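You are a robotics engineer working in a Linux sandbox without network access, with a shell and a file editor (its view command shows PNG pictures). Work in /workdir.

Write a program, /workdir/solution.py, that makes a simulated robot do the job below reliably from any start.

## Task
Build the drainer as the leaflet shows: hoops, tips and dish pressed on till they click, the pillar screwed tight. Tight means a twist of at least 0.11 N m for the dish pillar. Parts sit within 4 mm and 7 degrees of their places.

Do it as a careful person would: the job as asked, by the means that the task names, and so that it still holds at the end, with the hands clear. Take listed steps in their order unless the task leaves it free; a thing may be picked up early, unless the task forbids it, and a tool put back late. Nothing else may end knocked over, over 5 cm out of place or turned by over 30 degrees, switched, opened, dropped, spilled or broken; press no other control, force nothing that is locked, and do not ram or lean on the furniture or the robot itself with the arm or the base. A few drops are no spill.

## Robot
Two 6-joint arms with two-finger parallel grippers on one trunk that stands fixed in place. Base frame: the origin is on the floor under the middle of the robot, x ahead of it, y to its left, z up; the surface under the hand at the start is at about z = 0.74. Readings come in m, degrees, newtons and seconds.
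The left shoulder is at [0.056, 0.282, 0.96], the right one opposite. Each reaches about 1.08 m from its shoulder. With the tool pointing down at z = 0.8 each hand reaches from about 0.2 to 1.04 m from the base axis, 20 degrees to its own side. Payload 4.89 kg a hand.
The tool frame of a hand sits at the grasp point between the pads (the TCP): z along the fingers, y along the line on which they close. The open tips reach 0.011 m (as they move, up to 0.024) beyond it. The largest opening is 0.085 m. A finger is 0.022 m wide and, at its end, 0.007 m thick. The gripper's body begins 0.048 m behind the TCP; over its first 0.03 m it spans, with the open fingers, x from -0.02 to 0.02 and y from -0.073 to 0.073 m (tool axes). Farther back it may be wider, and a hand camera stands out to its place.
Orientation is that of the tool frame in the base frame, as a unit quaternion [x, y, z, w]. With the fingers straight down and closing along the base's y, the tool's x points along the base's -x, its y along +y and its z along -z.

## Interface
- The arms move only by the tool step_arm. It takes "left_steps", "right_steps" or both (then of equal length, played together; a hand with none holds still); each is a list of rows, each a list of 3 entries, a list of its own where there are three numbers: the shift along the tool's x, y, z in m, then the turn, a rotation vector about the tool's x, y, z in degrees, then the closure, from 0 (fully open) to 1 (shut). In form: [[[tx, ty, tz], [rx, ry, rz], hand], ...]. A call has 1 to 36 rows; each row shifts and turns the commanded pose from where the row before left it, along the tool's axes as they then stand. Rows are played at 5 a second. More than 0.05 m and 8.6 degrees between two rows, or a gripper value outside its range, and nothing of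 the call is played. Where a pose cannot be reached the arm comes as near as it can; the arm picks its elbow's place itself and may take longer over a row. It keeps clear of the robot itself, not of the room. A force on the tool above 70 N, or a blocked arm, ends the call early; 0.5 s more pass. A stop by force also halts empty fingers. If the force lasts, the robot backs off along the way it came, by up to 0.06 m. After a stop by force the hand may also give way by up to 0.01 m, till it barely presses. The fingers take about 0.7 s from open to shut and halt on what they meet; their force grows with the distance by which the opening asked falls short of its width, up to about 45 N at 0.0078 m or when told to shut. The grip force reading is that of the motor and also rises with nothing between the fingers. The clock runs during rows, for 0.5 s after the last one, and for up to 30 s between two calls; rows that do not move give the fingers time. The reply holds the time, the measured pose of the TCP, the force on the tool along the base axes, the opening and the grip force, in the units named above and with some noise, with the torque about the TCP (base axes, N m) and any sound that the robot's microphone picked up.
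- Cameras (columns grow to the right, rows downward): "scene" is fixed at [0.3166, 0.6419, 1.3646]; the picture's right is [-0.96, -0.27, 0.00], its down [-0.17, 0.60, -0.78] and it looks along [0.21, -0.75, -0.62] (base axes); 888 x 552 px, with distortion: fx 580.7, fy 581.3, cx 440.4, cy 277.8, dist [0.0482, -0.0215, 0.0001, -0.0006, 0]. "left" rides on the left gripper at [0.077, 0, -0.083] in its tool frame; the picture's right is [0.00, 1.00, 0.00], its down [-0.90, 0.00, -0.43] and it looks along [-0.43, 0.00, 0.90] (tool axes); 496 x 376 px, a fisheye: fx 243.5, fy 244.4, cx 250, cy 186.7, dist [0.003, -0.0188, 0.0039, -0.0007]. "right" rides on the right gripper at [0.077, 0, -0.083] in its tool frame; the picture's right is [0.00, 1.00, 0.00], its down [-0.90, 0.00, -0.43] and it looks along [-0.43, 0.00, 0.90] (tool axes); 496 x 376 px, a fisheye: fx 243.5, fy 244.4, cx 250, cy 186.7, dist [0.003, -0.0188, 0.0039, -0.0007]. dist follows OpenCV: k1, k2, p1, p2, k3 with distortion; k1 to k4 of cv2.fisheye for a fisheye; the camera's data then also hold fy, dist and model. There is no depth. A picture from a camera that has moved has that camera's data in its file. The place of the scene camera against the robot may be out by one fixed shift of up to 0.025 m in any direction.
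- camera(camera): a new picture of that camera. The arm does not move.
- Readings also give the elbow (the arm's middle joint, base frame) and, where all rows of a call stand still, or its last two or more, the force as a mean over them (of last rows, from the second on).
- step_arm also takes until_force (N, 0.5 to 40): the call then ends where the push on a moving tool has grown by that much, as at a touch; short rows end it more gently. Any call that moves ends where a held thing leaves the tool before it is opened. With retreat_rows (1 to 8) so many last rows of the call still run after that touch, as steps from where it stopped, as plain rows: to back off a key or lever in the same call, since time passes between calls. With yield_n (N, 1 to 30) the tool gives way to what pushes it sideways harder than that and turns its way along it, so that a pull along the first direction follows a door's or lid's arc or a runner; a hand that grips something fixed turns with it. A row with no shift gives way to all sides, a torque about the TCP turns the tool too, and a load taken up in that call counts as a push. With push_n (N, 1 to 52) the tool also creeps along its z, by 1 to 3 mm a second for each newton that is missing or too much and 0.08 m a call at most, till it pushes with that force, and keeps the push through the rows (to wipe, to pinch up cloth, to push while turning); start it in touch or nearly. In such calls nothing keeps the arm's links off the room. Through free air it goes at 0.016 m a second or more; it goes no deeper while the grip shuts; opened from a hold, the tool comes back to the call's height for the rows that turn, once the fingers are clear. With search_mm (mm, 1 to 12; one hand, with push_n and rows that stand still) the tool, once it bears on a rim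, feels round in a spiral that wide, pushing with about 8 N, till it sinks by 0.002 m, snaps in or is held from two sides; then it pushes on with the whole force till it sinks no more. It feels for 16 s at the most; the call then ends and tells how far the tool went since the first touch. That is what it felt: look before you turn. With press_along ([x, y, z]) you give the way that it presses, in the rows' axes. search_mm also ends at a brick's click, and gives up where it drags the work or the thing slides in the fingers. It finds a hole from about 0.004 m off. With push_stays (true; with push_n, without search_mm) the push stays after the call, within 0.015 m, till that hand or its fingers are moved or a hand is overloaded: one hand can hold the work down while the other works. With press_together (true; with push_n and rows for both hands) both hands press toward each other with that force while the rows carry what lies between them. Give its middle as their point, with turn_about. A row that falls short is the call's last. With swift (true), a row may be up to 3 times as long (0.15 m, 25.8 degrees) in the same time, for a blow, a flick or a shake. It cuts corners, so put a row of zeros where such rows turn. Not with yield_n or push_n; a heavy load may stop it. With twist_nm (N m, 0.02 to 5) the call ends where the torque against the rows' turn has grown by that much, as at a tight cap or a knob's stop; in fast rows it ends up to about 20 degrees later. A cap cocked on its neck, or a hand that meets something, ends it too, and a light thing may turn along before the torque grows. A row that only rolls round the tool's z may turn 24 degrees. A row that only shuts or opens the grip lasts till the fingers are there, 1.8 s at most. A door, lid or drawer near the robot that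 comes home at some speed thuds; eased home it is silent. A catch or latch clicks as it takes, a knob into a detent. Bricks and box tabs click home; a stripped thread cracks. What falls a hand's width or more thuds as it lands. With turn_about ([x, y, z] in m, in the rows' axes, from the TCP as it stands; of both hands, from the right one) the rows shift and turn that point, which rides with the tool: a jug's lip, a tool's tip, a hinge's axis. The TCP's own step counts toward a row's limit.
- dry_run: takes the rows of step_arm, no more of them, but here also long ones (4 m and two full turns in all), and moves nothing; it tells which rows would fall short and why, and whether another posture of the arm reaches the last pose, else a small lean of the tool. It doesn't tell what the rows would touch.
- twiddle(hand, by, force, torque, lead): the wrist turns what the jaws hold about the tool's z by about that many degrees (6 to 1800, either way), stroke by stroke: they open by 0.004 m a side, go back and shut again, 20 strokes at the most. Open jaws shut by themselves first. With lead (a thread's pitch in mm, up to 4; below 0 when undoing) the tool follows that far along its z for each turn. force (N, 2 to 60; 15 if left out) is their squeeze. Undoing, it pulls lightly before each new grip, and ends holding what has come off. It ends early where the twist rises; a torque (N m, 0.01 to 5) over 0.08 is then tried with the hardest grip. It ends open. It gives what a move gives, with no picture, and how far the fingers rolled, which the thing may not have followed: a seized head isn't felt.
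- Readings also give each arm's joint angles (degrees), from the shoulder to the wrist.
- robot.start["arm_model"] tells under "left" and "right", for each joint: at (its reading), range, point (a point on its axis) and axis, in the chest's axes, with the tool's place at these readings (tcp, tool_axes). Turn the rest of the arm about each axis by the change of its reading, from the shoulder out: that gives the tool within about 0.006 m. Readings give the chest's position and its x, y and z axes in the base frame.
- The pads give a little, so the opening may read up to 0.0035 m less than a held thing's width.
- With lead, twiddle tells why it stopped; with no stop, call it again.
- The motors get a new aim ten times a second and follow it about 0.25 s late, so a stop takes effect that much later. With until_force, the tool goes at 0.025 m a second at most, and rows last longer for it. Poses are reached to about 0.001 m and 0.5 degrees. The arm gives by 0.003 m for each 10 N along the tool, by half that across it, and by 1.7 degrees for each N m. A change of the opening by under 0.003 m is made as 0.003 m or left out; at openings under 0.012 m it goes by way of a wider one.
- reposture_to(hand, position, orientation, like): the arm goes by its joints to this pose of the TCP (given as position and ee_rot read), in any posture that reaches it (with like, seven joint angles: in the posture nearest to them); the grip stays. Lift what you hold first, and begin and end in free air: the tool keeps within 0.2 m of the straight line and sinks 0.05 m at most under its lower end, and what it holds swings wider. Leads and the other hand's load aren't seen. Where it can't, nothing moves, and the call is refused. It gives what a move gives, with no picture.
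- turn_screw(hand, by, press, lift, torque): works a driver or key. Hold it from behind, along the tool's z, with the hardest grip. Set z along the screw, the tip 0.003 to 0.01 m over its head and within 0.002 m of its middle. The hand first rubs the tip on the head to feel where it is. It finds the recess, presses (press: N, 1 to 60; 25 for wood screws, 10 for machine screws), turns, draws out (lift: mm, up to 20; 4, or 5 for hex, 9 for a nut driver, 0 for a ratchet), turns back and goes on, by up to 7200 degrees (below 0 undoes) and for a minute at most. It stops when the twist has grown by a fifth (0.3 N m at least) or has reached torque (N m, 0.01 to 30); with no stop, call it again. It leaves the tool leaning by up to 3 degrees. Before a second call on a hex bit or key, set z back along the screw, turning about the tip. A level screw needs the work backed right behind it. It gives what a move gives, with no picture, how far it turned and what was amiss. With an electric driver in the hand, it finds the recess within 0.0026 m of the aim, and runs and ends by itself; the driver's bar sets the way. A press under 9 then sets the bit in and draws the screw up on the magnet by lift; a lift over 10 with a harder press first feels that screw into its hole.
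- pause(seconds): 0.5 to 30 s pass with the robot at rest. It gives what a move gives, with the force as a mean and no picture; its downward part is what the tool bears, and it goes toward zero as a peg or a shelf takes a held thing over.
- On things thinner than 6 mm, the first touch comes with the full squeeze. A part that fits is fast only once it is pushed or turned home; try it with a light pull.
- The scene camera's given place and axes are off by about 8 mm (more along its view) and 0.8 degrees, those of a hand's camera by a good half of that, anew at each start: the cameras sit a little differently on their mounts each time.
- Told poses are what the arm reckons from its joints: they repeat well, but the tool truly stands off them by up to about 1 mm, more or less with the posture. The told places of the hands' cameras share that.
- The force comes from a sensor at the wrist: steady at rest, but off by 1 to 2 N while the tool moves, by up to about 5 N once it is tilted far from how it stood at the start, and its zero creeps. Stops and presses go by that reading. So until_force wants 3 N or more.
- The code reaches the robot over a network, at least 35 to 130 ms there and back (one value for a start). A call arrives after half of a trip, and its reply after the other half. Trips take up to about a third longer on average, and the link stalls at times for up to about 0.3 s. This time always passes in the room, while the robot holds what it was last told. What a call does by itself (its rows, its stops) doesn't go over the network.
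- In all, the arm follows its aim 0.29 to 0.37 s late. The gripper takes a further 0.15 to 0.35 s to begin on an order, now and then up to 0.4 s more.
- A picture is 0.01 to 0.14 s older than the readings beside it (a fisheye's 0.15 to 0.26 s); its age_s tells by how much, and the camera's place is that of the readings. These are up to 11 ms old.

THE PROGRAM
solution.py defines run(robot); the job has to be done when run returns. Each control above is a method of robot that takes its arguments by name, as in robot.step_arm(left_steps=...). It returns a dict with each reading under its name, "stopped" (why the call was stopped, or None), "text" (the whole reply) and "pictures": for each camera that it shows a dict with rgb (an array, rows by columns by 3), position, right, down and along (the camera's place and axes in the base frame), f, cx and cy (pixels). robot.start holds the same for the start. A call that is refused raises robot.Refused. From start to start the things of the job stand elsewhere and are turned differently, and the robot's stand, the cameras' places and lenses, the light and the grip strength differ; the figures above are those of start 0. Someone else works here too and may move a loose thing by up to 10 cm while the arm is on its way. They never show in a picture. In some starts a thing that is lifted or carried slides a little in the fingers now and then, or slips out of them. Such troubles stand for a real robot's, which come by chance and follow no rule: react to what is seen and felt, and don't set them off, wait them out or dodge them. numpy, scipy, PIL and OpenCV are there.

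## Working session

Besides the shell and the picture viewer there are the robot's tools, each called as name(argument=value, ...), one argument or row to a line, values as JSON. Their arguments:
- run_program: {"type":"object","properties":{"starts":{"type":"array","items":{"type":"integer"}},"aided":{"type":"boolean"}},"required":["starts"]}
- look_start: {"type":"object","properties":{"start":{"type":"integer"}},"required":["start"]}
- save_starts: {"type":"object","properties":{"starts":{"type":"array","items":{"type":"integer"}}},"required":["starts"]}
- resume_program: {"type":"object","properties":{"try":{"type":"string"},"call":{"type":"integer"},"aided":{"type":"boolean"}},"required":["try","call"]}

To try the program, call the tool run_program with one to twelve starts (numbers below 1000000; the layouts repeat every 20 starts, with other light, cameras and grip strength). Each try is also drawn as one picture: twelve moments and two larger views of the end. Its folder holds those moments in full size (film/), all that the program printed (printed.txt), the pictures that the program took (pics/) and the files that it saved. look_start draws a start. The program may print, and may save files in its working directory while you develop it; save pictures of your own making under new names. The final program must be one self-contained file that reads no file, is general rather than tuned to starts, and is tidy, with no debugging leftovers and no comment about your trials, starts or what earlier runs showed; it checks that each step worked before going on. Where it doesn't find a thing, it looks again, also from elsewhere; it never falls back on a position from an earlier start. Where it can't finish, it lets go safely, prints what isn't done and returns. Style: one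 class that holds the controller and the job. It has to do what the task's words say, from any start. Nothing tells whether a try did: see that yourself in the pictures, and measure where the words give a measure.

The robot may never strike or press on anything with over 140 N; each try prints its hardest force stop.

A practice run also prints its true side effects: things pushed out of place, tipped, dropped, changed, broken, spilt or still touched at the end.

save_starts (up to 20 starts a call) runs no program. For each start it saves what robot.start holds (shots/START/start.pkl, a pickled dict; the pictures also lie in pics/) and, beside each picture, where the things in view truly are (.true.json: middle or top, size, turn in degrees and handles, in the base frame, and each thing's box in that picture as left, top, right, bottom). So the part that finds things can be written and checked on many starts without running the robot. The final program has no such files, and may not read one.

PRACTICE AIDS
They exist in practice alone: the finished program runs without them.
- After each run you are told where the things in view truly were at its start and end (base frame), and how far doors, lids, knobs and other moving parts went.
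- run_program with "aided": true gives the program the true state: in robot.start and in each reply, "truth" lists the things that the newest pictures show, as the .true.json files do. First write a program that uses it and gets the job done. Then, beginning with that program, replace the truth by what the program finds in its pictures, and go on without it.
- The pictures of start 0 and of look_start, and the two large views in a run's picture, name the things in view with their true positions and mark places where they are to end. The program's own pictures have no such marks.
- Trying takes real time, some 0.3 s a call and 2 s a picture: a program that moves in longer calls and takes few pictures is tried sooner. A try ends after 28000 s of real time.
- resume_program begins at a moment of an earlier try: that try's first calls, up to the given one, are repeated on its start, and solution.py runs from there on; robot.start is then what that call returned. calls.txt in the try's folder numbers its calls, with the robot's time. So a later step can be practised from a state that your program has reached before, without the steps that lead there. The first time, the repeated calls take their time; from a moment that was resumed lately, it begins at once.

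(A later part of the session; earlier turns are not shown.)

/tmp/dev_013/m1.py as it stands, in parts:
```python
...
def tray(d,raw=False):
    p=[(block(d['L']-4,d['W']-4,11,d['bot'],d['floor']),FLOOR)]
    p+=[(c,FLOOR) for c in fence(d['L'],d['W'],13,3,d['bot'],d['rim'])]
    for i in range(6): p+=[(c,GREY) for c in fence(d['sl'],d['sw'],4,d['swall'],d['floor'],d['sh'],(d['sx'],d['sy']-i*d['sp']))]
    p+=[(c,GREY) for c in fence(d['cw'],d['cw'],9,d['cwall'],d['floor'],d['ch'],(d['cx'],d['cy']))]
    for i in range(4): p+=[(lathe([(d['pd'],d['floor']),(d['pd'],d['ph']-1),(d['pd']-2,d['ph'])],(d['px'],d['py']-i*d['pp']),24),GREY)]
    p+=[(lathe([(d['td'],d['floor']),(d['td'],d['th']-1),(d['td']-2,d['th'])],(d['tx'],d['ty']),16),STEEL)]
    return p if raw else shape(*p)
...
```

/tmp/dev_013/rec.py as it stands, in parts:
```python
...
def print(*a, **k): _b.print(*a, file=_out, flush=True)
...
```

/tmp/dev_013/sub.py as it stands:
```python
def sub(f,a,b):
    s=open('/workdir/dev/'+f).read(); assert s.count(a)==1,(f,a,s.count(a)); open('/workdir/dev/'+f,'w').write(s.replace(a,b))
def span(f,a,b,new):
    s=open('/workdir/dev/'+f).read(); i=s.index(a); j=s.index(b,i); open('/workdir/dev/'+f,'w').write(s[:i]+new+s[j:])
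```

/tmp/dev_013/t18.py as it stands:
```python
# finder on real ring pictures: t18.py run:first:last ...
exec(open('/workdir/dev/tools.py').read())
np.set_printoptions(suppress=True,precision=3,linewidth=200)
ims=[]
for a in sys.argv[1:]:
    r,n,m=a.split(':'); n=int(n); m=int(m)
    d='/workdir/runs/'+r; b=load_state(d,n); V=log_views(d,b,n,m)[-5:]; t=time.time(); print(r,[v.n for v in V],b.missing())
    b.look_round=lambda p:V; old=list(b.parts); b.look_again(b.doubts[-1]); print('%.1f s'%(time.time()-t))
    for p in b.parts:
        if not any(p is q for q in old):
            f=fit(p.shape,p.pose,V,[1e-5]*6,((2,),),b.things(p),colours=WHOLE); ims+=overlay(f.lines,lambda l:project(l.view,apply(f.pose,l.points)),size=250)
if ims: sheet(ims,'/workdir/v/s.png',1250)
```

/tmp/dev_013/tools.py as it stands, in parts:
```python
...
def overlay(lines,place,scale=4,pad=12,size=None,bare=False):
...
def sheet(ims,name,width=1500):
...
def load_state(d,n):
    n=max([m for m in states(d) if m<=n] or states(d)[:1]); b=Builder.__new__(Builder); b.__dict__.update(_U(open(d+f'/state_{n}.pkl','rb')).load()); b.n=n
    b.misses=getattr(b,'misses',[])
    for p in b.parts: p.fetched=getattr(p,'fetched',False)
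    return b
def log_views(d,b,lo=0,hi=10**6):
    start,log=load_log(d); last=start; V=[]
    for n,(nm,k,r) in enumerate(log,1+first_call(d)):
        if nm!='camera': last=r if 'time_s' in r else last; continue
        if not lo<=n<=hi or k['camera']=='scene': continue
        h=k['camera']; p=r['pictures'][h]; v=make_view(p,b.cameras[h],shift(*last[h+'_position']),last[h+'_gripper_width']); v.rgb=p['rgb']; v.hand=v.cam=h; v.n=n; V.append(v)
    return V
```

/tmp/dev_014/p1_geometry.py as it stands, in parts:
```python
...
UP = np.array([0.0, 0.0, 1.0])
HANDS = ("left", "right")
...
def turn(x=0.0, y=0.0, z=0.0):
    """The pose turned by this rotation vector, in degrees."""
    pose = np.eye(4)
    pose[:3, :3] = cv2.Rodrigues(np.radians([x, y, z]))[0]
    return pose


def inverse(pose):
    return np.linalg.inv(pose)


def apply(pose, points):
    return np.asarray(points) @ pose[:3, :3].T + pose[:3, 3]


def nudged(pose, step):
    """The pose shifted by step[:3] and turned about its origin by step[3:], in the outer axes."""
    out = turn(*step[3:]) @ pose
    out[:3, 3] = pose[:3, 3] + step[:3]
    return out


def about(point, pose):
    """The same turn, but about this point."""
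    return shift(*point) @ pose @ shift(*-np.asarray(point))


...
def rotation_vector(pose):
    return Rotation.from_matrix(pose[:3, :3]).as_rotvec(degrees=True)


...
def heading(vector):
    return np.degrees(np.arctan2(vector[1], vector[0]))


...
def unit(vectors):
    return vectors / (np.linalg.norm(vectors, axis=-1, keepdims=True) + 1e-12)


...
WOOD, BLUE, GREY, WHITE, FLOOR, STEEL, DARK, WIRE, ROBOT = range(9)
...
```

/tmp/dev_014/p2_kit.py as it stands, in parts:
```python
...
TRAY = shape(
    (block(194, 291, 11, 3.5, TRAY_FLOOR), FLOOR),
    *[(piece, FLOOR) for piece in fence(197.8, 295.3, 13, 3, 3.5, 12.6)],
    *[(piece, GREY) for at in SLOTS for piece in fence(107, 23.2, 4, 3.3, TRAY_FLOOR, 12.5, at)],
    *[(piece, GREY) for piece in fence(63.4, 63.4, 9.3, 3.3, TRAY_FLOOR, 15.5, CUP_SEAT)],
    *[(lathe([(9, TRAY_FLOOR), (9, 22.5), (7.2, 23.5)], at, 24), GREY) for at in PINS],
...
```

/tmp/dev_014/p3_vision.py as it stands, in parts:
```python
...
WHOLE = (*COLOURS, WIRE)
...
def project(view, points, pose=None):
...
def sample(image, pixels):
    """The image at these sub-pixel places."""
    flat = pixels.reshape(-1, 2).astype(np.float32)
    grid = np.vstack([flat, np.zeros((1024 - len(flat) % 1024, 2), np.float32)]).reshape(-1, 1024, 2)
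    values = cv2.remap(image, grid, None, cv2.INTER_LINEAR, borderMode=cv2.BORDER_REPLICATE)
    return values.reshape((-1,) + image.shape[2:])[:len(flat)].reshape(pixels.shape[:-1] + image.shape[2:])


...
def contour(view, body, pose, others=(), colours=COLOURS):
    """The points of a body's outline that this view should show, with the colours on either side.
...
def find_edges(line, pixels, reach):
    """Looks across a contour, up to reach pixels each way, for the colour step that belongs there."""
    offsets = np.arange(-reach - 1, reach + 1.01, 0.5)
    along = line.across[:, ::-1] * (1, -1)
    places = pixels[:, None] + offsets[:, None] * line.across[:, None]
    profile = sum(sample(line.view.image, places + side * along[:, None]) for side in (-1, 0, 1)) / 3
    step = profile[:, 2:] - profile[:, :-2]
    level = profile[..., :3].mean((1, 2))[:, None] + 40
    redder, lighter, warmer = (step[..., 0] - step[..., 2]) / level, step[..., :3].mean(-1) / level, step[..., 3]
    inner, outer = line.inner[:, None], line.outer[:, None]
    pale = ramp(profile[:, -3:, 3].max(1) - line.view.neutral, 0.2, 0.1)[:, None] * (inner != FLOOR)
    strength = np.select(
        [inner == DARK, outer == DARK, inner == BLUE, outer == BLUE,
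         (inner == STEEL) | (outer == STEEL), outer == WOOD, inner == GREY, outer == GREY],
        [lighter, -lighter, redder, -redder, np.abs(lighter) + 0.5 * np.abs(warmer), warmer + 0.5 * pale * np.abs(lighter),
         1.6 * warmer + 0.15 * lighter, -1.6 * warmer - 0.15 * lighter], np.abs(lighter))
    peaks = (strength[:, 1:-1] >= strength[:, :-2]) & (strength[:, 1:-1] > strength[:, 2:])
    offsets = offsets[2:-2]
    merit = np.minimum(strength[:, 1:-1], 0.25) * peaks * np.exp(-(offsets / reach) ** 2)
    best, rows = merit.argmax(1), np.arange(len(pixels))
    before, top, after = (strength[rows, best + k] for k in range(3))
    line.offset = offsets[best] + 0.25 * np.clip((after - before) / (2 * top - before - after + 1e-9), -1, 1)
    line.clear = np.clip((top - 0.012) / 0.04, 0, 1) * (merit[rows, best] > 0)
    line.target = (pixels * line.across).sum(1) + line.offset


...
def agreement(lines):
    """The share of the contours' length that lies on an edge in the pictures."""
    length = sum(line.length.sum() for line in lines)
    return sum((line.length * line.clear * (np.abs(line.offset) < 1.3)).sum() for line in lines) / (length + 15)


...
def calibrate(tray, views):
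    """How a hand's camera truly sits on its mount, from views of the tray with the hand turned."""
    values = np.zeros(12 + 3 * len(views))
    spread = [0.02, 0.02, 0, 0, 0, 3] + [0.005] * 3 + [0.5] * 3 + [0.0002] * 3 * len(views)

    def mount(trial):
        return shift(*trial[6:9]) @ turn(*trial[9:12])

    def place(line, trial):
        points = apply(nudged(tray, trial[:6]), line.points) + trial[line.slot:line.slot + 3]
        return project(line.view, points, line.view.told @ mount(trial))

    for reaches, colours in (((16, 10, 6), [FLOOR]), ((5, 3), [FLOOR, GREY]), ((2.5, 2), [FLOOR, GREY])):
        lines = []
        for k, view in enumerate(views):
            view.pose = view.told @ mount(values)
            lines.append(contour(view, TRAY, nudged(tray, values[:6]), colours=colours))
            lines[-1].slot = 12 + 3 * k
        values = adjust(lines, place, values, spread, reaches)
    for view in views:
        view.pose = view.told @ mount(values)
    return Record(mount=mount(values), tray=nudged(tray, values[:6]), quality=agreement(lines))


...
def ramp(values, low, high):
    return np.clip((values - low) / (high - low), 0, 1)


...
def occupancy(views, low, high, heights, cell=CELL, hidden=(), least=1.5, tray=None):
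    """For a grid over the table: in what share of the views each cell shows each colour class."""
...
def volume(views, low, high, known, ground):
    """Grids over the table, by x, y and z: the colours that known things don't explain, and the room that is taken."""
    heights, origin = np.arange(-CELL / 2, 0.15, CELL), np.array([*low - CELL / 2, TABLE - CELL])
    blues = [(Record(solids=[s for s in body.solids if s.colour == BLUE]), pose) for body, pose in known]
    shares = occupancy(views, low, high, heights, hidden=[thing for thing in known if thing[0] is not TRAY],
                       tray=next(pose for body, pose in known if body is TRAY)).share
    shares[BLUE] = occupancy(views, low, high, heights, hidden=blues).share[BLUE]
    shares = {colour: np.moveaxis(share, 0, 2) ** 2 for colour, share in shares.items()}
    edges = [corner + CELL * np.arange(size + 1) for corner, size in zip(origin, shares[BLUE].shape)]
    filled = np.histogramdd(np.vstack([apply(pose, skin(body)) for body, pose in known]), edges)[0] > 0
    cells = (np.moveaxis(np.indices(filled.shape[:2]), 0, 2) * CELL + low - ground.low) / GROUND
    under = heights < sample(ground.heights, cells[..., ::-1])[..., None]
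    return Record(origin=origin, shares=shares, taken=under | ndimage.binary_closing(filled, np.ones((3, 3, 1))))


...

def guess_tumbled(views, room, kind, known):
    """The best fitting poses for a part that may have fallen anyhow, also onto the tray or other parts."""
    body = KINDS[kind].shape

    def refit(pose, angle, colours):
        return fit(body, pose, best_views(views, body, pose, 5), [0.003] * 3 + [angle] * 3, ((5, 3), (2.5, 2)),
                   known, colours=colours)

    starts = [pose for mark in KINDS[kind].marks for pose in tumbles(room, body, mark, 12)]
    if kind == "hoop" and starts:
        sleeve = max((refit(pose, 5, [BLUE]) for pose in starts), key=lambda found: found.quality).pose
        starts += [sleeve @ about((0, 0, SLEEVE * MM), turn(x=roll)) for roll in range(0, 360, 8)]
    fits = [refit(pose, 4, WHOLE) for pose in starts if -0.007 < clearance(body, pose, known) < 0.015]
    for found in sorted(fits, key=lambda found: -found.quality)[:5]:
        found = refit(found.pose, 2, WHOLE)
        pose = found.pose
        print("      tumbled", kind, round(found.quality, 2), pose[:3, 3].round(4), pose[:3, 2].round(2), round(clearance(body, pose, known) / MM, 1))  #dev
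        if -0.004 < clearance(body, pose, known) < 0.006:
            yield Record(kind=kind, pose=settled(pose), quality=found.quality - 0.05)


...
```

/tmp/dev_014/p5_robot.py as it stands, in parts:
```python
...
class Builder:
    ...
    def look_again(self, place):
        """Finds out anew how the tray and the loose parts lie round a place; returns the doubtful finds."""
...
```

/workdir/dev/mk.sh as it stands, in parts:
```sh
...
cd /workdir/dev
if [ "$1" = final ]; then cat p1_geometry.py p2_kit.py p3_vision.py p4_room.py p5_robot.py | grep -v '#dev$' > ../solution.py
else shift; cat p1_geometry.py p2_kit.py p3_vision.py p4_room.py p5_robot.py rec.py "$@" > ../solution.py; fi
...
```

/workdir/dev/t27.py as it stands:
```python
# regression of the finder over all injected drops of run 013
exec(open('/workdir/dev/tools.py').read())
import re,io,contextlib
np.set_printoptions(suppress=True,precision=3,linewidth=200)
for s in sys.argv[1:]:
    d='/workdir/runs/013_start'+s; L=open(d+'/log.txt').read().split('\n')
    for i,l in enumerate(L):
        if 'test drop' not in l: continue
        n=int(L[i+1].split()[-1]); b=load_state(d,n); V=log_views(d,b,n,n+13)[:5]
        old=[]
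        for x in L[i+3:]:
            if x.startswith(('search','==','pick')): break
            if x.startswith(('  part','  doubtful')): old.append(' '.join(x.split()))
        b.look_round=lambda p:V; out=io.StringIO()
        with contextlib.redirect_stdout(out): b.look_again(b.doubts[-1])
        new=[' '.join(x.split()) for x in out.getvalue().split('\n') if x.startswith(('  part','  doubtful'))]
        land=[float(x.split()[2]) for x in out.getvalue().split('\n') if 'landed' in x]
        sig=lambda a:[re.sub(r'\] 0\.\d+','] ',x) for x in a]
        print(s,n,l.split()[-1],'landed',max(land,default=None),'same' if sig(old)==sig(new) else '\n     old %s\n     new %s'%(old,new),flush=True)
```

View /workdir/runs/014_start110/film.png

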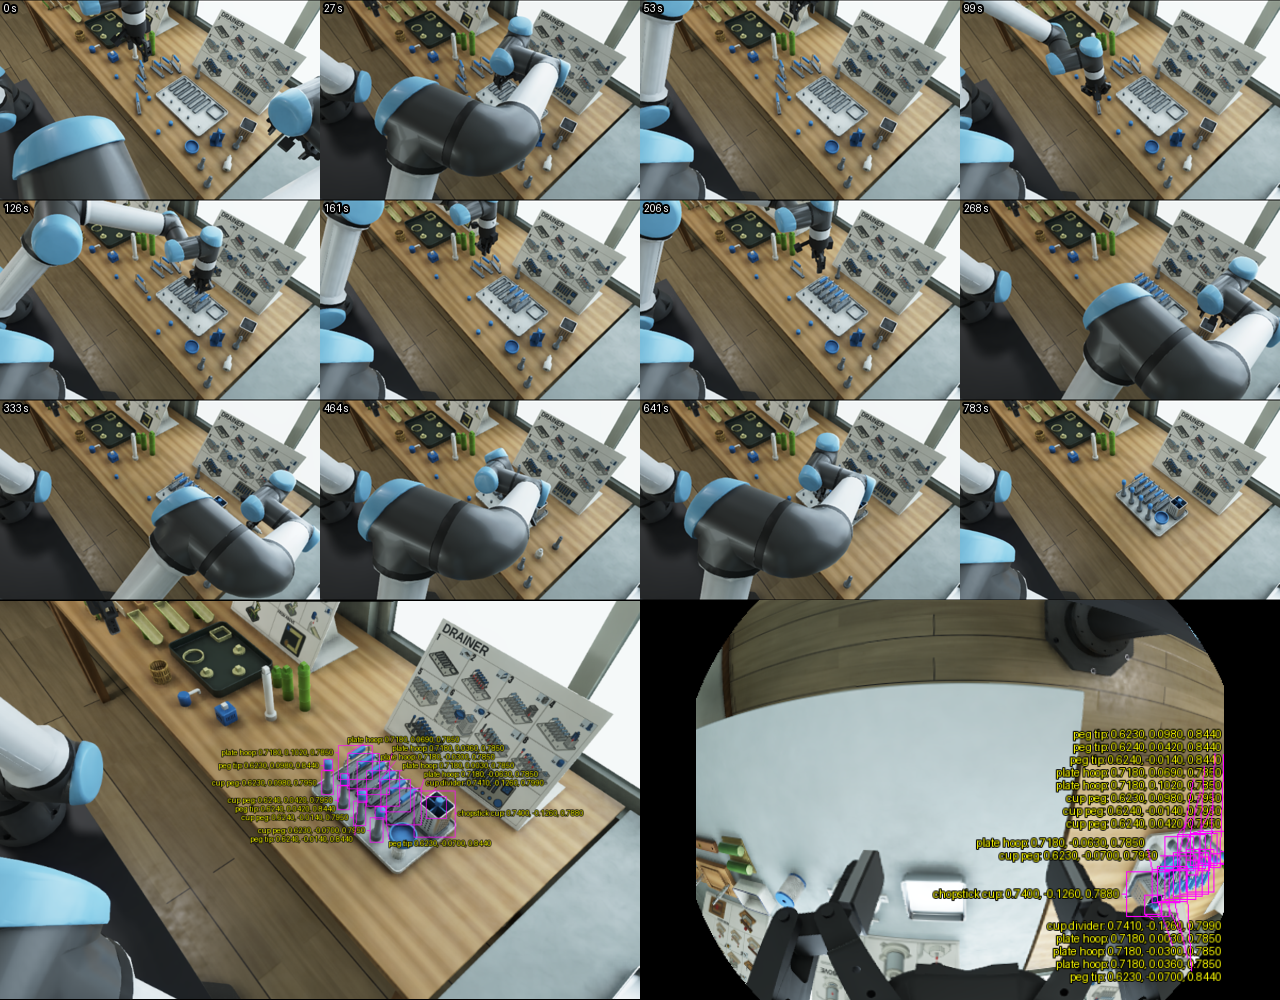

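```bash
cd /workdir; grep -h calibrated runs/01[234]*/log.txt | awk '{print $NF}' | sort -n | head -8 | tr '\n' ' '; echo; grep "   tray" runs/014_start100/log.txt | awk '{print $2}' | tr '\n' ' '; cat > dev/t28.py <<'E'
exec(open('/workdir/dev/tools.py').read())
d='/workdir/runs/'+sys.argv[1]; b=load_state(d,0); V=[v for v in log_views(d,b,0,47) if v.hand==sys.argv[2]][5:10]
print([v.n for v in V],[b.cameras[h].neutral for h in HANDS])
lines=[contour(v,TRAY,b.tray.pose,colours=[FLOOR,GREY]) for v in V]
for l in lines: find_edges(l,project(l.view,apply(b.tray.pose,l.points)),2.5)
print(agreement(lines))
for c in (FLOOR,GREY):
    print(c,[ (round(float(np.mean(l.clear[l.inner==c])),2),round(float(np.mean(np.abs(l.offset[l.inner==c])<1.3)),2)) for l in lines])
sheet(overlay(lines[1:3],lambda l:project(l.view,apply(b.tray.pose,l.points)),size=740)+overlay(lines[1:3],lambda l:project(l.view,apply(b.tray.pose,l.points)),size=740,bare=True),'/workdir/v/s.png',1500)
E
python dev/t28.py 014_start100 left
```

```text
0.44 0.59 0.64 0.64 0.64 0.66 0.66 0.67 
0.51 0.64 0.79 0.79 0.79 0.76 0.79 0.78 0.74 0.75 0.75 0.72 0.72 0.76 0.83 0.81 0.69 0.75 0.69 0.64 0.61 0.64 0.62 0.7 0.72 0.68 0.7 0.68 0.71 0.83 0.84 0.79 0.79 0.7 0.75 0.73 0.74 [36, 38, 40, 42, 44] [np.float32(0.052969407), np.float32(0.0016799001)]
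0.4450942015801455
4 [(1.0, 1.0), (1.0, 1.0), (1.0, 1.0), (0.94, 1.0), (1.0, 1.0)]
2 [(0.46, 0.92), (0.37, 0.89), (0.31, 0.84), (0.13, 0.37), (0.38, 0.89)]
```

View /workdir/v/s.png

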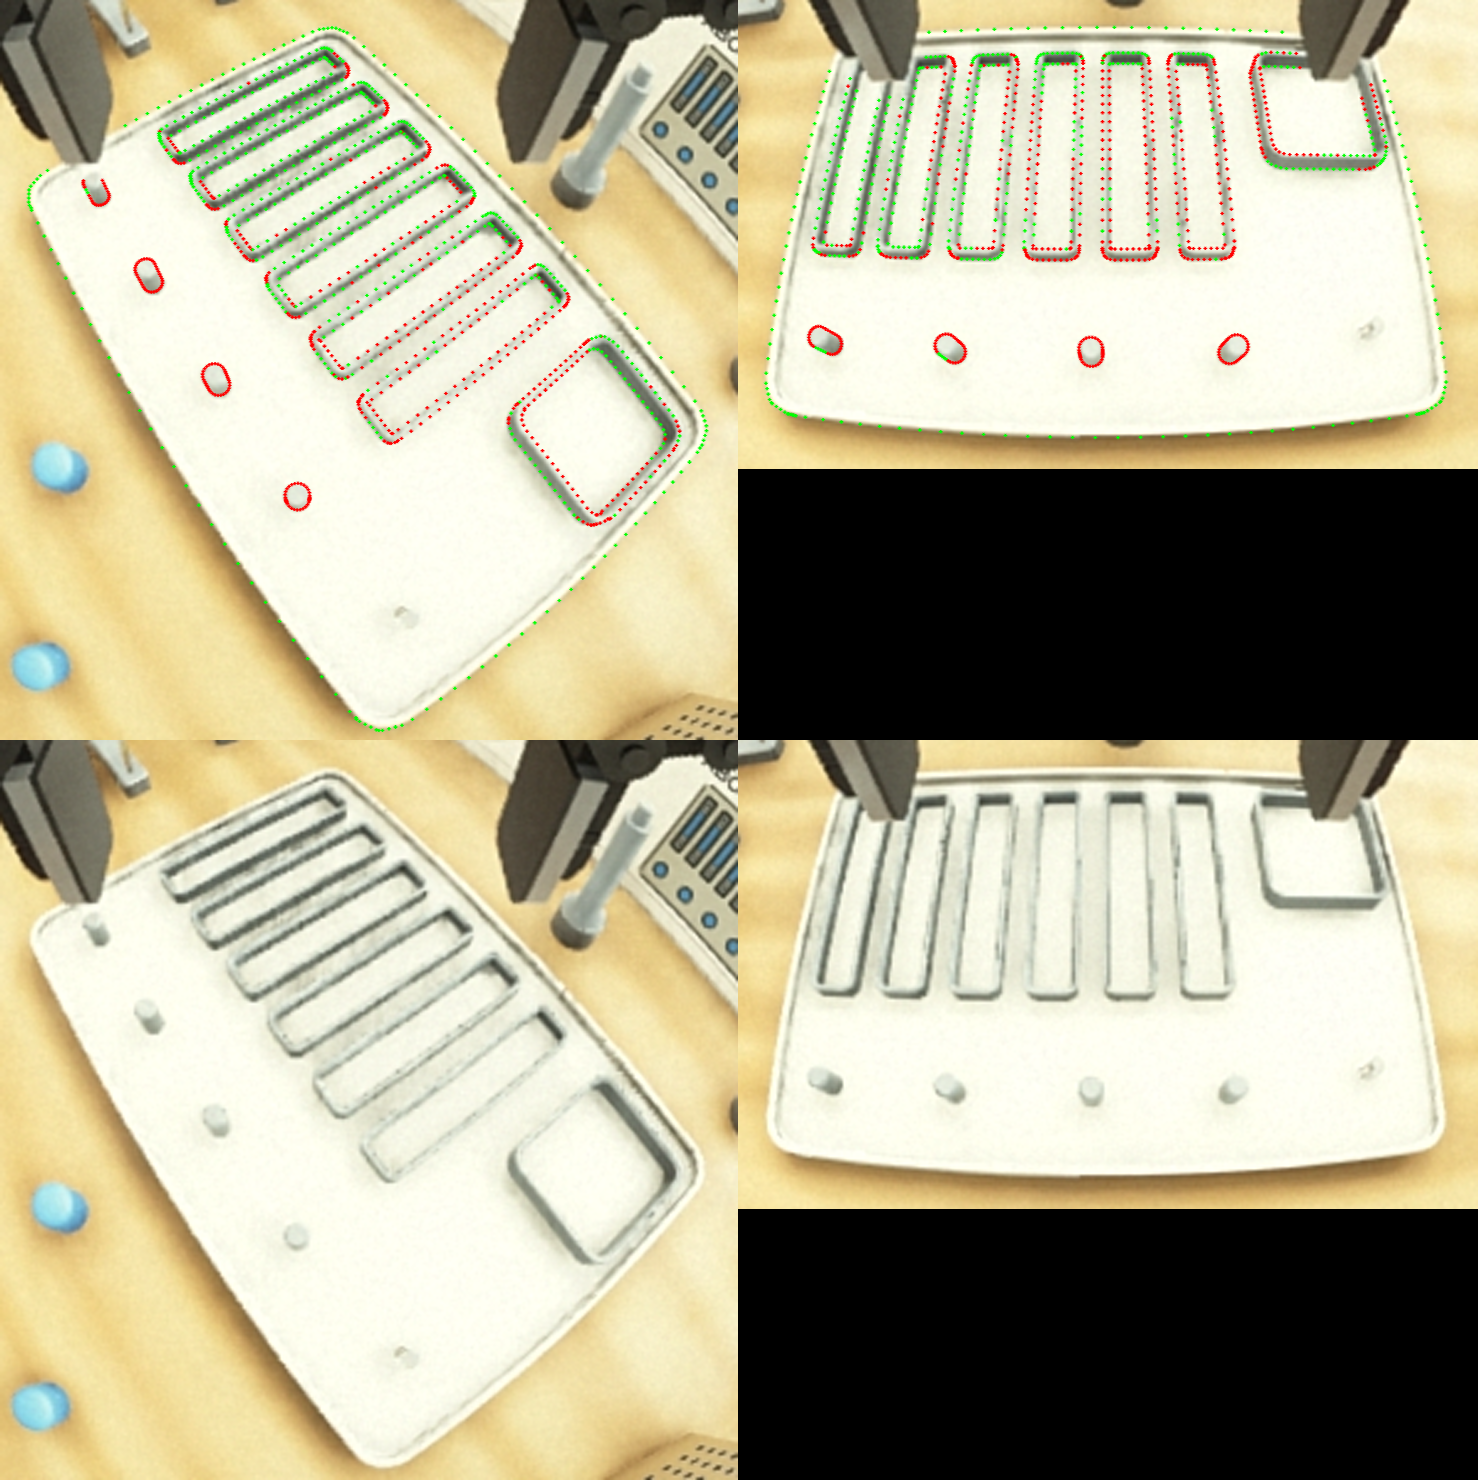

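```bash
cd /workdir/dev; python - <<'E'
from sub import *
span('p3_vision.py','''    strength = np.select(''','''    peaks = (strength[:, 1:-1]''','''    glare = ramp(profile[..., 1].max(1), 240, 252)[:, None] * (inner == GREY) * (outer == FLOOR)
    off_grey = 1.6 * warmer + (0.15 + 0.4 * glare) * lighter
    strength = np.select(
        [inner == DARK, outer == DARK, inner == BLUE, outer == BLUE,
         (inner == STEEL) | (outer == STEEL), outer == WOOD, inner == GREY, outer == GREY],
        [lighter, -lighter, redder, -redder, np.abs(lighter) + 0.5 * np.abs(warmer),
         warmer + 0.5 * pale * np.abs(lighter), off_grey, -off_grey], np.abs(lighter))
''')
E
cat > t29.py <<'E'
# calibration on logged pictures
exec(open('/workdir/dev/tools.py').read())
np.set_printoptions(suppress=True,precision=2,linewidth=200)
for r in sys.argv[1:]:
    d='/workdir/runs/'+r; b=load_state(d,0); A=log_views(d,b,0,46)
    for h in HANDS:
        V=[v for v in A if v.hand==h][:10]; old=b.cameras[h].mount
        sat=np.mean([(sample(v.image,project(v,apply(b.tray.pose,[[-0.042,y,0.008] for y in np.linspace(-.1,.1,20)])))[:,1]).mean() for v in V[5:]])
        if sat<225: continue
        res=calibrate(b.tray.pose,V[5:]+V[4:5])
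        print(r,h,'floor %.0f q %.2f'%(sat,res.quality),(res.mount-old)[:3,3]*1e3,rotation_vector(inverse(old)@res.mount),(res.tray-b.tray.pose)[:3,3]*1e3,flush=True)
E
python t29.py $(cd ../runs; ls -d 014_* 012_* 013_*)
```

```text
012_start61 left floor 237 q 0.75 [-0. -0. -0.] [-0.  0. -0.] [0. 0. 0.]
012_start62 left floor 229 q 0.81 [-0.    0.01 -0.  ] [ 0.  0. -0.] [-0.  0.  0.]
012_start63 left floor 253 q 0.73 [-0.12  0.08 -0.09] [0.   0.03 0.04] [-0.01  0.01  0.  ]
012_start63 right floor 245 q 0.68 [-0.03 -0.05 -0.02] [-0.01  0.01 -0.01] [-0.72 -0.22  0.  ]
012_start64 left floor 255 q 0.69 [-0.07  0.24 -0.21] [ 0.02 -0.    0.09] [-0.04  0.06  0.  ]
012_start64 right floor 246 q 0.78 [ 0.01 -0.01 -0.01] [-0.   -0.01  0.02] [ 0.4  -0.07  0.  ]
012_start66 left floor 229 q 0.72 [-0.01 -0.    0.  ] [-0.  0. -0.] [0. 0. 0.]
012_start66 right floor 229 q 0.71 [ 0.02 -0.01 -0.01] [-0. -0.  0.] [ 0.21 -0.06  0.  ]
012_start67 left floor 254 q 0.80 [-0.03  0.15 -0.12] [0.02 0.01 0.02] [-0.02  0.02  0.  ]
012_start67 right floor 252 q 0.77 [-0.01 -0.02 -0.05] [-0.01 -0.    0.01] [-0.22  0.02  0.  ]
012_start68 left floor 250 q 0.72 [0.24 0.27 0.09] [ 0.05 -0.02 -0.05] [-0.08  0.12  0.  ]
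012_start72 left floor 242 q 0.74 [ 0.01 -0.    0.  ] [-0. -0. -0.] [-0.  0.  0.]
012_start74 left floor 231 q 0.78 [-0.   -0.01 -0.  ] [-0.  0.  0.] [-0. -0.  0.]
012_start74 right floor 225 q 0.88 [-0.  0. -0.] [0. 0. 0.] [-0.44 -0.27  0.  ]
012_start75 left floor 236 q 0.67 [0. 0. 0.] [-0. -0. -0.] [-0.29  0.19  0.  ]
012_start75 right floor 241 q 0.64 [-0.   -0.01  0.  ] [-0.  0. -0.] [0.08 0.48 0.  ]
012_start78 left floor 251 q 0.80 [-0.01 -0.01 -0.  ] [-0.  0.  0.] [-0. -0.  0.]
012_start78 right floor 242 q 0.76 [ 0.01 -0.01 -0.  ] [-0. -0. -0.] [-0.27  1.52  0.  ]
013_start81 left floor 234 q 0.70 [0.   0.01 0.  ] [ 0. -0. -0.] [0. 0. 0.]
013_start81 right floor 245 q 0.82 [-0.01 -0.   -0.01] [-0.   -0.    0.01] [0.7  0.32 0.  ]
013_start83 left floor 251 q 0.79 [-0.12  0.06 -0.04] [0.   0.02 0.01] [-0.02  0.01  0.  ]
013_start83 right floor 250 q 0.76 [-0.07  0.04 -0.08] [-0.    0.01  0.02] [ 0.26 -0.5   0.  ]
013_start84 left floor 226 q 0.82 [ 0.01  0.   -0.  ] [ 0.   -0.   -0.01] [-0.    0.01  0.  ]
013_start84 right floor 230 q 0.88 [-0.  0. -0.] [0. 0. 0.] [ 0.64 -1.01  0.  ]
013_start85 left floor 253 q 0.83 [-0.02  0.06 -0.1 ] [-0.   -0.    0.03] [-0.02 -0.02  0.  ]
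013_start85 right floor 246 q 0.82 [-0.06  0.01 -0.03] [-0.    0.01  0.02] [-0.13 -0.08  0.  ]
013_start86 left floor 251 q 0.73 [-0.02  0.02 -0.01] [0.   0.   0.01] [-0.01 -0.    0.  ]
013_start89 right floor 234 q 0.85 [ 0.01 -0.    0.  ] [-0. -0. -0.] [0.02 0.1  0.  ]
013_start90 left floor 250 q 0.84 [-0.01  0.02  0.01] [ 0.  0. -0.] [-0.01  0.    0.  ]
013_start90 right floor 235 q 0.84 [-0.  0. -0.] [ 0.  0. -0.] [-0.54 -0.59  0.  ]
013_start91 left floor 253 q 0.82 [-0.04  0.   -0.01] [-0.    0.01  0.01] [ 0. -0.  0.]
013_start91 right floor 244 q 0.82 [-0.   -0.01  0.  ] [-0.  0. -0.] [-0.24 -0.87  0.  ]
013_start93 left floor 250 q 0.86 [-0.    0.01 -0.  ] [ 0. -0. -0.] [-0.01  0.    0.  ]
013_start93 right floor 246 q 0.91 [-0.02 -0.   -0.  ] [-0.    0.    0.01] [-0.02 -0.06  0.  ]
013_start96 right floor 233 q 0.84 [0.27 0.09 0.22] [ 0.03 -0.02  0.01] [ 0.92 -0.15  0.  ]
013_start97 left floor 254 q 0.75 [-0.04  0.14 -0.06] [ 0.01  0.01 -0.02] [-0.02  0.05  0.  ]
013_start97 right floor 241 q 0.79 [ 0.01 -0.01 -0.01] [-0. -0. -0.] [-0.83 -0.03  0.  ]
014_start100 left floor 252 q 0.59 [ 0.09  0.47 -0.16] [ 0.05 -0.01  0.02] [0.38 0.15 0.  ]
014_start100 right floor 245 q 0.69 [ 0.    0.17 -0.07] [ 0.03 -0.    0.05] [ 0.54 -0.11  0.  ]
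014_start102 left floor 244 q 0.79 [ 0.01 -0.01 -0.01] [-0.   -0.   -0.01] [-0.61 -0.    0.  ]
014_start102 right floor 248 q 0.84 [-0.   -0.02 -0.02] [-0.01 -0.    0.01] [-1.07  0.42  0.  ]
014_start105 left floor 233 q 0.81 [-0.01 -0.01  0.  ] [-0.  0.  0.] [-0. -0.  0.]
014_start107 left floor 233 q 0.77 [-0. -0. -0.] [-0.  0. -0.] [-0.  0.  0.]
014_start109 left floor 253 q 0.79 [-0.02  0.15 -0.09] [0.02 0.01 0.  ] [-0.01  0.02  0.  ]
014_start109 right floor 229 q 0.82 [-0.01 -0.   -0.01] [-0.  0.  0.] [-0.07  0.41  0.  ]
014_start110 left floor 251 q 0.85 [ 0.02  0.02 -0.03] [-0. -0.  0.] [-0.01  0.01  0.  ]
014_start111 left floor 233 q 0.79 [-0.01 -0.01 -0.  ] [-0.  0.  0.] [-0. -0.  0.]
014_start111 right floor 228 q 0.84 [ 0. -0.  0.] [ 0. -0. -0.] [-0.09 -0.19  0.  ]
014_start113 left floor 243 q 0.73 [-0.   -0.01  0.  ] [-0.  0.  0.] [ 0. -0.  0.]
014_start113 right floor 235 q 0.75 [-0. -0. -0.] [-0.  0.  0.] [0.35 0.69 0.  ]
014_start114 left floor 237 q 0.86 [0.01 0.01 0.  ] [ 0. -0. -0.] [0. 0. 0.]
014_start114 right floor 232 q 0.88 [-0.01 -0.    0.  ] [-0.    0.    0.01] [-0.04 -0.21  0.  ]
014_start116 left floor 247 q 0.78 [ 0.02 -0.17 -0.14] [-0.03 -0.    0.07] [-0.09 -0.05  0.  ]
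014_start116 right floor 240 q 0.86 [0.72 0.47 0.27] [ 0.05 -0.13  0.18] [-0.13 -0.12  0.  ]
014_start117 left floor 254 q 0.76 [ 0.03  0.06 -0.08] [-0.01 -0.01  0.01] [-0.01 -0.03  0.  ]
014_start117 right floor 252 q 0.83 [-0.12  0.05 -0.11] [-0.01  0.03  0.02] [-0.72 -0.15  0.  ]
014_start119 left floor 248 q 0.65 [-0.01  0.02 -0.02] [ 0. -0.  0.] [-0.01  0.    0.  ]
014_start119 right floor 245 q 0.87 [-0.01  0.   -0.  ] [0. 0. 0.] [-0.26 -0.01  0.  ]
```

```bash
cd /workdir/dev; python - <<'E'
from sub import *
sub('p3_vision.py','''    blues = [(Record(solids=[s for s in body.solids if s.colour == BLUE]), pose) for body, pose in known]
    shares = occupancy(views, low, high, heights, hidden=[thing for thing in known if thing[0] is not TRAY],
                       tray=next(pose for body, pose in known if body is TRAY)).share
''','''    blues = [(Record(solids=[s for s in body.solids if s.colour == BLUE]), pose) for body, pose in known]
    raised = [(Record(solids=[s for s in body.solids if s.colour != FLOOR]), pose) for body, pose in known]
    tray = next(pose for body, pose in known if body is TRAY)
    shares = occupancy(views, low, high, heights, hidden=raised, tray=tray).share
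''')
sub('p3_vision.py','''    for reaches, colours in (((16, 10, 6), [FLOOR]), ((5, 3), [FLOOR, GREY]), ((2.5, 2), [FLOOR, GREY])):
''','''    for reaches in ((16, 10, 6), (5, 3), (3, 2.5), (2.5, 2)):
''')
sub('p3_vision.py','''nudged(tray, values[:6]), colours=colours))''','''nudged(tray, values[:6]), colours=[FLOOR] + [GREY] * (reaches[0] < 10)))''')
E
cat /tmp/a.txt /tmp/b.txt > /tmp/old.txt; (python t27.py 80 81 83 84 85 86 > /tmp/a.txt 2>&1 &  python t27.py 89 90 91 93 96 97 > /tmp/b.txt 2>&1; wait); cat /tmp/a.txt /tmp/b.txt | sed 's/landed [0-9.Nnoe]* //' > /tmp/new.txt; sed 's/landed [0-9.Nnoe]* //' /tmp/old.txt | diff - /tmp/new.txt | cut -c1-220
```

```text
2c2,4
< 80 201 cup same
---
> 80 201 cup 
>      old ['part cup [ 0.628 -0.188 0.746] 0.8 tilt 17']
>      new ['part cup [ 0.628 -0.188 0.747] 0.81 tilt 16']
15c17,19
< 81 541 peg same
---
> 81 541 peg 
>      old ['part peg [0.565 0.117 0.766] 0.88 tilt 104']
>      new ['part peg [0.565 0.117 0.767] 0.88 tilt 105']
25c29
<      new ['part peg [0.565 0.022 0.766] 0.83 tilt 105']
---
>      new ['part peg [0.565 0.022 0.766] 0.84 tilt 105']
36c40
<      new ['part tip [ 0.56 -0.087 0.756] 0.83 tilt 87', 'part peg [ 0.587 -0.032 0.761] 0.76 tilt 91']
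---
>      new ['part tip [ 0.56 -0.087 0.756] 0.83 tilt 87', 'doubtful peg [ 0.591 -0.03 0.759] 0.51 tilt 39']
39c43
<      new ['part tip [ 0.441 -0.1 0.749] 0.94 tilt 91', 'part tip [ 0.561 -0.084 0.758] 0.73 tilt 105', 'doubtful peg [ 0.593 -0.032 0.752] 0.52 tilt 25']
---
>      new ['part tip [ 0.441 -0.1 0.749] 0.94 tilt 91', 'part tip [ 0.561 -0.084 0.758] 0.73 tilt 105', 'doubtful peg [ 0.593 -0.029 0.752] 0.5 tilt 31']
51c55
<      new ['part peg [ 0.546 -0.013 0.763] 0.7 tilt 98', 'doubtful peg [ 0.497 -0.048 0.759] 0.64 tilt 89']
---
>      new ['part peg [ 0.546 -0.013 0.761] 0.69 tilt 95', 'doubtful peg [ 0.497 -0.048 0.76 ] 0.65 tilt 89']
65c69
<      new ['part peg [0.519 0.092 0.747] 0.84 tilt 0']
---
>      new ['part peg [0.519 0.092 0.747] 0.83 tilt 0']
72,74c76
< 90 342 divider 
<      old ['part divider [ 0.705 -0.286 0.772] 0.98 tilt 103']
<      new ['part divider [ 0.705 -0.286 0.772] 0.98 tilt 103', 'part peg [ 0.706 -0.324 0.752] 0.74 tilt 95']
---
> 90 342 divider same
86c88
<      new ['part peg [ 0.701 -0.043 0.747] 0.81 tilt 0']
---
>      new ['part peg [ 0.701 -0.043 0.747] 0.82 tilt 0']
91,93c93
< 96 58 hoop 
<      old ['part hoop [0.663 0.262 0.748] 0.83 tilt 75', 'part hoop [0.615 0.266 0.749] 0.78 tilt 77', 'part hoop [0.578 0.221 0.749] 0.77 tilt 75']
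<      new ['part hoop [0.663 0.262 0.748] 0.83 tilt 75', 'part hoop [0.615 0.266 0.749] 0.78 tilt 77', 'part hoop [0.578 0.221 0.749] 0.77 tilt 75', 'doubtful hoop [ 0.669 -0.062 0.745] 0.54 tilt 2']
---
> 96 58 hoop same
102c102
<      new ['part peg [ 0.55 -0.045 0.76 ] 0.71 tilt 90', 'doubtful peg [0.558 0.004 0.761] 0.65 tilt 93']
---
>      new ['part peg [ 0.55 -0.045 0.76 ] 0.7 tilt 90', 'doubtful peg [0.558 0.004 0.762] 0.65 tilt 95']
114c114
<      new ['part peg [ 0.608 -0.202 0.759] 0.8 tilt 89']
---
>      new ['doubtful peg [ 0.607 -0.2 0.762] 0.67 tilt 98']
```

```bash
cd /workdir; for k in peg hoop cup pillar; do echo $k confirm: $(grep -h "confirm $k" runs/01[234]*/log.txt | awk '$3>0.3{print $3}' | sort -n | head -14 | tr '\n' ' '); echo $k part: $(grep -h "  part $k" runs/01[234]*/log.txt | awk '{print $(NF-2)"/"$NF}' | sort -n | head -12 | tr '\n' ' '); done; cd dev; python - <<'E'
from sub import *
sub('p3_vision.py','''    fits = [refit(pose, 4, WHOLE) for pose in starts''','''    if kind in ("peg", "pillar"):
        starts += [about(apply(pose, (0, 0, 0.009)), turn(*np.degrees(np.arcsin(pose[2, 2] * 0.999))
                                                          * unit(np.cross(UP, pose[:3, 2])))) @ pose for pose in starts]
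    fits = [refit(pose, 4, WHOLE) for pose in starts''')
E
python t18.py 013_start84:411:422 013_start84:462:473 013_start84:495:506 013_start97:459:470 013_start90:342:353 013_start85:335:346 | grep -v "confirm\|tray\|landed" | awk '!s[$0]++' | cut -c1-100; grep -n "^search\|^pick" ../runs/014_start102/log.txt | head -9
```

```text
peg confirm: 0.43 0.44 0.47 0.61 0.61 0.62 0.64 0.64 0.65 0.65 0.66 0.68 0.68 0.69
peg part: 0.52/98 0.54/80 0.58/89 0.6/97 0.6/97 0.61/0 0.65/0 0.67/0 0.67/0 0.69/0 0.7/0 0.7/0
hoop confirm: 0.53 0.54 0.64 0.68 0.76 0.78 0.79 0.8 0.8 0.8 0.8 0.8 0.81 0.81
hoop part: 0.6/0 0.64/0 0.66/0 0.66/0 0.66/0 0.69/0 0.69/0 0.69/0 0.69/0 0.7/0 0.71/0 0.71/0
cup confirm: 0.7 0.73 0.74 0.74 0.75 0.75 0.76 0.76 0.77 0.77 0.77 0.78 0.78 0.78
cup part: 0.63/0 0.67/0 0.7/0 0.7/180 0.71/0 0.72/0 0.72/179 0.74/0 0.74/0 0.75/0 0.75/0 0.75/0
pillar confirm: 0.45 0.5 0.51 0.54 0.61 0.64 0.65 0.66 0.68 0.7 0.71 0.71 0.74 0.75
pillar part: 0.68/91 0.77/91 0.82/91 0.86/91 0.86/91 0.88/91 0.88/91 0.88/91 0.88/91 0.89/91 0.89/91 0.89/91
013_start84 [414, 416, 418, 420, 422] {'peg': 1}
      tumbled peg 0.52 [ 0.597 -0.034  0.75 ] [0.36 0.13 0.92] -2.2
      tumbled peg 0.52 [ 0.587 -0.035  0.76 ] [0.95 0.33 0.02] -5.6
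      tumbled peg 0.57 [ 0.586 -0.033  0.758] [ 0.96  0.27 -0.02] -5.6
      tumbled peg 0.54 [ 0.597 -0.031  0.747] [ 0.19 -0.08  0.98] -2.1
      tumbled peg 0.38 [ 0.596 -0.025  0.747] [ 0.85 -0.53 -0.03] -5.9
6.9 s
013_start84 [465, 467, 469, 471, 473] {'peg': 1, 'tip': 1}
      tumbled peg 0.57 [ 0.594 -0.028  0.754] [ 0.36 -0.4   0.84] -0.3
      tumbled peg 0.53 [ 0.593 -0.022  0.758] [ 0.42 -0.91 -0.04] -5.3
      tumbled peg 0.57 [ 0.59  -0.029  0.745] [ 0.35 -0.11  0.93] -2.2
      tumbled peg 0.52 [ 0.59  -0.026  0.749] [ 0.32 -0.43  0.84] -2.2
      tumbled peg 0.54 [ 0.595 -0.028  0.756] [ 0.16 -0.5   0.85] 1.0
      tumbled tip 0.88 [ 0.56  -0.087  0.755] [1.   0.04 0.06] -1.8
      tumbled tip 0.7 [ 0.568 -0.089  0.768] [ 0.4   0.14 -0.91] -1.6
      tumbled tip 0.69 [ 0.574 -0.086  0.761] [-0.43 -0.09 -0.9 ] -2.2
      tumbled tip 0.65 [ 0.573 -0.088  0.75 ] [-0.21  0.19  0.96] -1.2
      tumbled tip 0.57 [ 0.573 -0.081  0.754] [-0.16 -0.94  0.3 ] -2.2
      tumbled peg 0.84 [ 0.587 -0.032  0.761] [ 1.    0.   -0.01] 0.2
      tumbled peg 0.56 [ 0.591 -0.03   0.759] [ 0.43 -0.45  0.78] 3.1
      tumbled peg 0.5 [ 0.586 -0.023  0.761] [ 0.68 -0.73  0.03] -3.2
      tumbled peg 0.49 [ 0.59  -0.024  0.746] [ 0.35 -0.28  0.89] -2.2
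      tumbled peg 0.52 [ 0.59  -0.023  0.757] [ 0.73 -0.68 -0.  ] -5.6
  part tip [ 0.56  -0.087  0.756] 0.83 tilt 87
  part peg [ 0.587 -0.032  0.761] 0.79 tilt 91
9.8 s
013_start84 [498, 500, 502, 504, 506] {'peg': 1, 'tip': 1}
      tumbled peg 0.83 [ 0.587 -0.031  0.761] [ 1.   -0.01 -0.04] -0.7
      tumbled peg 0.84 [ 0.587 -0.031  0.761] [ 1.   -0.05 -0.03] -1.6
      tumbled peg 0.56 [ 0.587 -0.028  0.762] [ 0.88 -0.47  0.02] -3.3
      tumbled peg 0.54 [ 0.595 -0.029  0.753] [ 0.24 -0.3   0.92] -0.0
      tumbled peg 0.57 [ 0.592 -0.031  0.752] [ 0.6  -0.09  0.79] -2.2
      tumbled tip 0.78 [ 0.561 -0.084  0.758] [ 0.93 -0.26 -0.25] -2.2
      tumbled tip 0.71 [ 0.571 -0.086  0.747] [-0.02 -0.12  0.99] -2.2
      tumbled tip 0.65 [ 0.573 -0.086  0.76 ] [-0.19 -0.13 -0.97] -2.2
  part tip [ 0.441 -0.1    0.749] 0.94 tilt 91
  part peg [ 0.587 -0.031  0.761] 0.79 tilt 91
  part tip [ 0.561 -0.084  0.758] 0.73 tilt 105
6.1 s
013_start97 [462, 464, 466, 468, 470] {'peg': 1}
      tumbled peg 0.84 [ 0.608 -0.202  0.759] [-0.98 -0.22  0.01] -1.5
      tumbled peg 0.72 [ 0.607 -0.2    0.762] [-0.95 -0.29 -0.14] -2.2
      tumbled peg 0.49 [ 0.528 -0.226  0.762] [ 0.94  0.34 -0.08] -1.3
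      tumbled peg 0.47 [ 0.528 -0.225  0.765] [ 0.93  0.33 -0.13] -1.5
      tumbled peg 0.42 [ 0.521 -0.229  0.765] [ 0.92  0.38 -0.08] 1.6
  part peg [ 0.608 -0.201  0.759] 0.79 tilt 89
6.2 s
013_start90 [345, 347, 349, 351, 353] {'divider': 1}
      tumbled peg 0.65 [ 0.705 -0.322  0.756] [-0.15 -0.97 -0.17] -4.7
      tumbled peg 0.77 [ 0.705 -0.324  0.752] [-0.16 -0.98 -0.09] -2.4
      tumbled peg 0.3 [ 0.702 -0.338  0.746] [0.32 0.43 0.84] -0.9
      tumbled peg 0.32 [ 0.534 -0.315  0.807] [-0.97 -0.12 -0.21] -6.2
      tumbled peg 0.31 [ 0.7   -0.343  0.75 ] [0.58 0.82 0.01] -3.2
  part divider [ 0.705 -0.286  0.772] 0.98 tilt 103
  part peg [ 0.705 -0.324  0.752] 0.72 tilt 95
7.5 s
013_start85 [338, 340, 342, 344, 346] {'peg': 1}
      tumbled peg 0.72 [ 0.497 -0.048  0.759] [1.   0.01 0.02] -1.8
      tumbled peg 0.72 [ 0.497 -0.048  0.759] [1.   0.01 0.02] -1.6
      tumbled peg 0.7 [ 0.496 -0.048  0.759] [1.   0.01 0.  ] -1.3
      tumbled peg 0.7 [ 0.496 -0.048  0.759] [1.   0.01 0.01] -1.4
  doubtful peg [ 0.497 -0.048  0.759] 0.67 tilt 89
4.8 s
21:search [0.64 0.03] {'peg': 1}
44:search [ 0.74 -0.07] {'peg': 1}
57:search [0.67  0.135] {'peg': 1}
82:search [0.74 0.13] {'peg': 1}
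105:search [ 0.47 -0.07] {'peg': 1}
123:search [0.47 0.13] {'peg': 1}
142:search [ 0.74 -0.27] {'peg': 1}
148:pick hoop right [0.512 0.261 0.74 ] yaw 95 to 0 lean 0 0 w 10 20 2.5 cost 0.9 t 267.5
158:pick hoop left [0.693 0.25  0.74 ] yaw 77 to 0 lean 0 0 w 10 20 2.5 cost 8.2 t 294.6
```

```bash
cd /workdir/dev; python - <<'E'
from sub import *
span('p3_vision.py','''    if kind in ("peg", "pillar"):
        starts += [about''','''    fits = [refit(pose, 4, WHOLE)''','''    if kind in ("peg", "pillar"):
        starts += [toppled(pose) for pose in starts]
''')
sub('p3_vision.py','''def guess_tumbled(''','''def toppled(pose):
    """The pose of a long part, swung about its foot till it lies level."""
    rise = heading([np.hypot(*pose[:2, 2]), pose[2, 2]])
    return about(apply(pose, (0, 0, 0.009)), turn(*rise * unit(np.cross(UP, pose[:3, 2])))) @ pose


def guess_tumbled(''')
E
cat > t30.py <<'E'
exec(open('/workdir/dev/tools.py').read())
np.set_printoptions(suppress=True,precision=3,linewidth=200)
d='/workdir/runs/014_start102'; b=load_state(d,0); A=log_views(d,b,47,b.n)
b.parts=[p for p in b.parts if not (p.kind=='peg' and p.pose[0,3]>0.85)]; keep=list(b.parts)
for i in range(0,len(A)-4,5):
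    V=A[i:i+5]; place=np.mean([apply(v.tool,[-0.04,0,0])[:2] for v in V],0); print([v.n for v in V],place)
    b.look_round=lambda p:V; b.parts=list(keep); b.look_again(place)
E
python t30.py | grep -v "confirm\|tray\|landed" | awk '!/tumbled/ || $3>0.5' | awk '!s[$0]++'; python t18.py 013_start84:495:506 | grep part; python t29.py 014_start100 014_start116
```

```text
[47, 49, 51, 53, 55] [0.64 0.03]
[57, 59, 61, 63, 65] [ 0.74 -0.07]
[67, 69, 71, 73, 75] [0.67  0.135]
[77, 79, 81, 83, 85] [0.74 0.13]
[87, 89, 91, 93, 95] [ 0.47 -0.07]
[98, 100, 102, 104, 106] [0.47 0.13]
[109, 111, 113, 115, 117] [ 0.74  -0.269]
  part peg [ 0.874 -0.275  0.74 ] 0.78 tilt 0
  part pillar [ 0.735 -0.313  0.754] 0.96 tilt 91
  part tip [ 0.441 -0.1    0.749] 0.94 tilt 91
  part peg [ 0.587 -0.031  0.761] 0.77 tilt 92
  part tip [ 0.561 -0.084  0.758] 0.73 tilt 105
014_start100 left floor 252 q 0.59 [ 0.1   0.46 -0.16] [ 0.05 -0.01  0.02] [0.37 0.15 0.  ]
014_start100 right floor 245 q 0.69 [-0.    0.17 -0.06] [0.03 0.   0.05] [ 0.54 -0.11  0.  ]
014_start116 left floor 247 q 0.78 [ 0.02 -0.16 -0.14] [-0.03 -0.    0.07] [-0.09 -0.06  0.  ]
014_start116 right floor 240 q 0.86 [0.72 0.46 0.27] [ 0.05 -0.13  0.18] [-0.14 -0.12  0.  ]
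```

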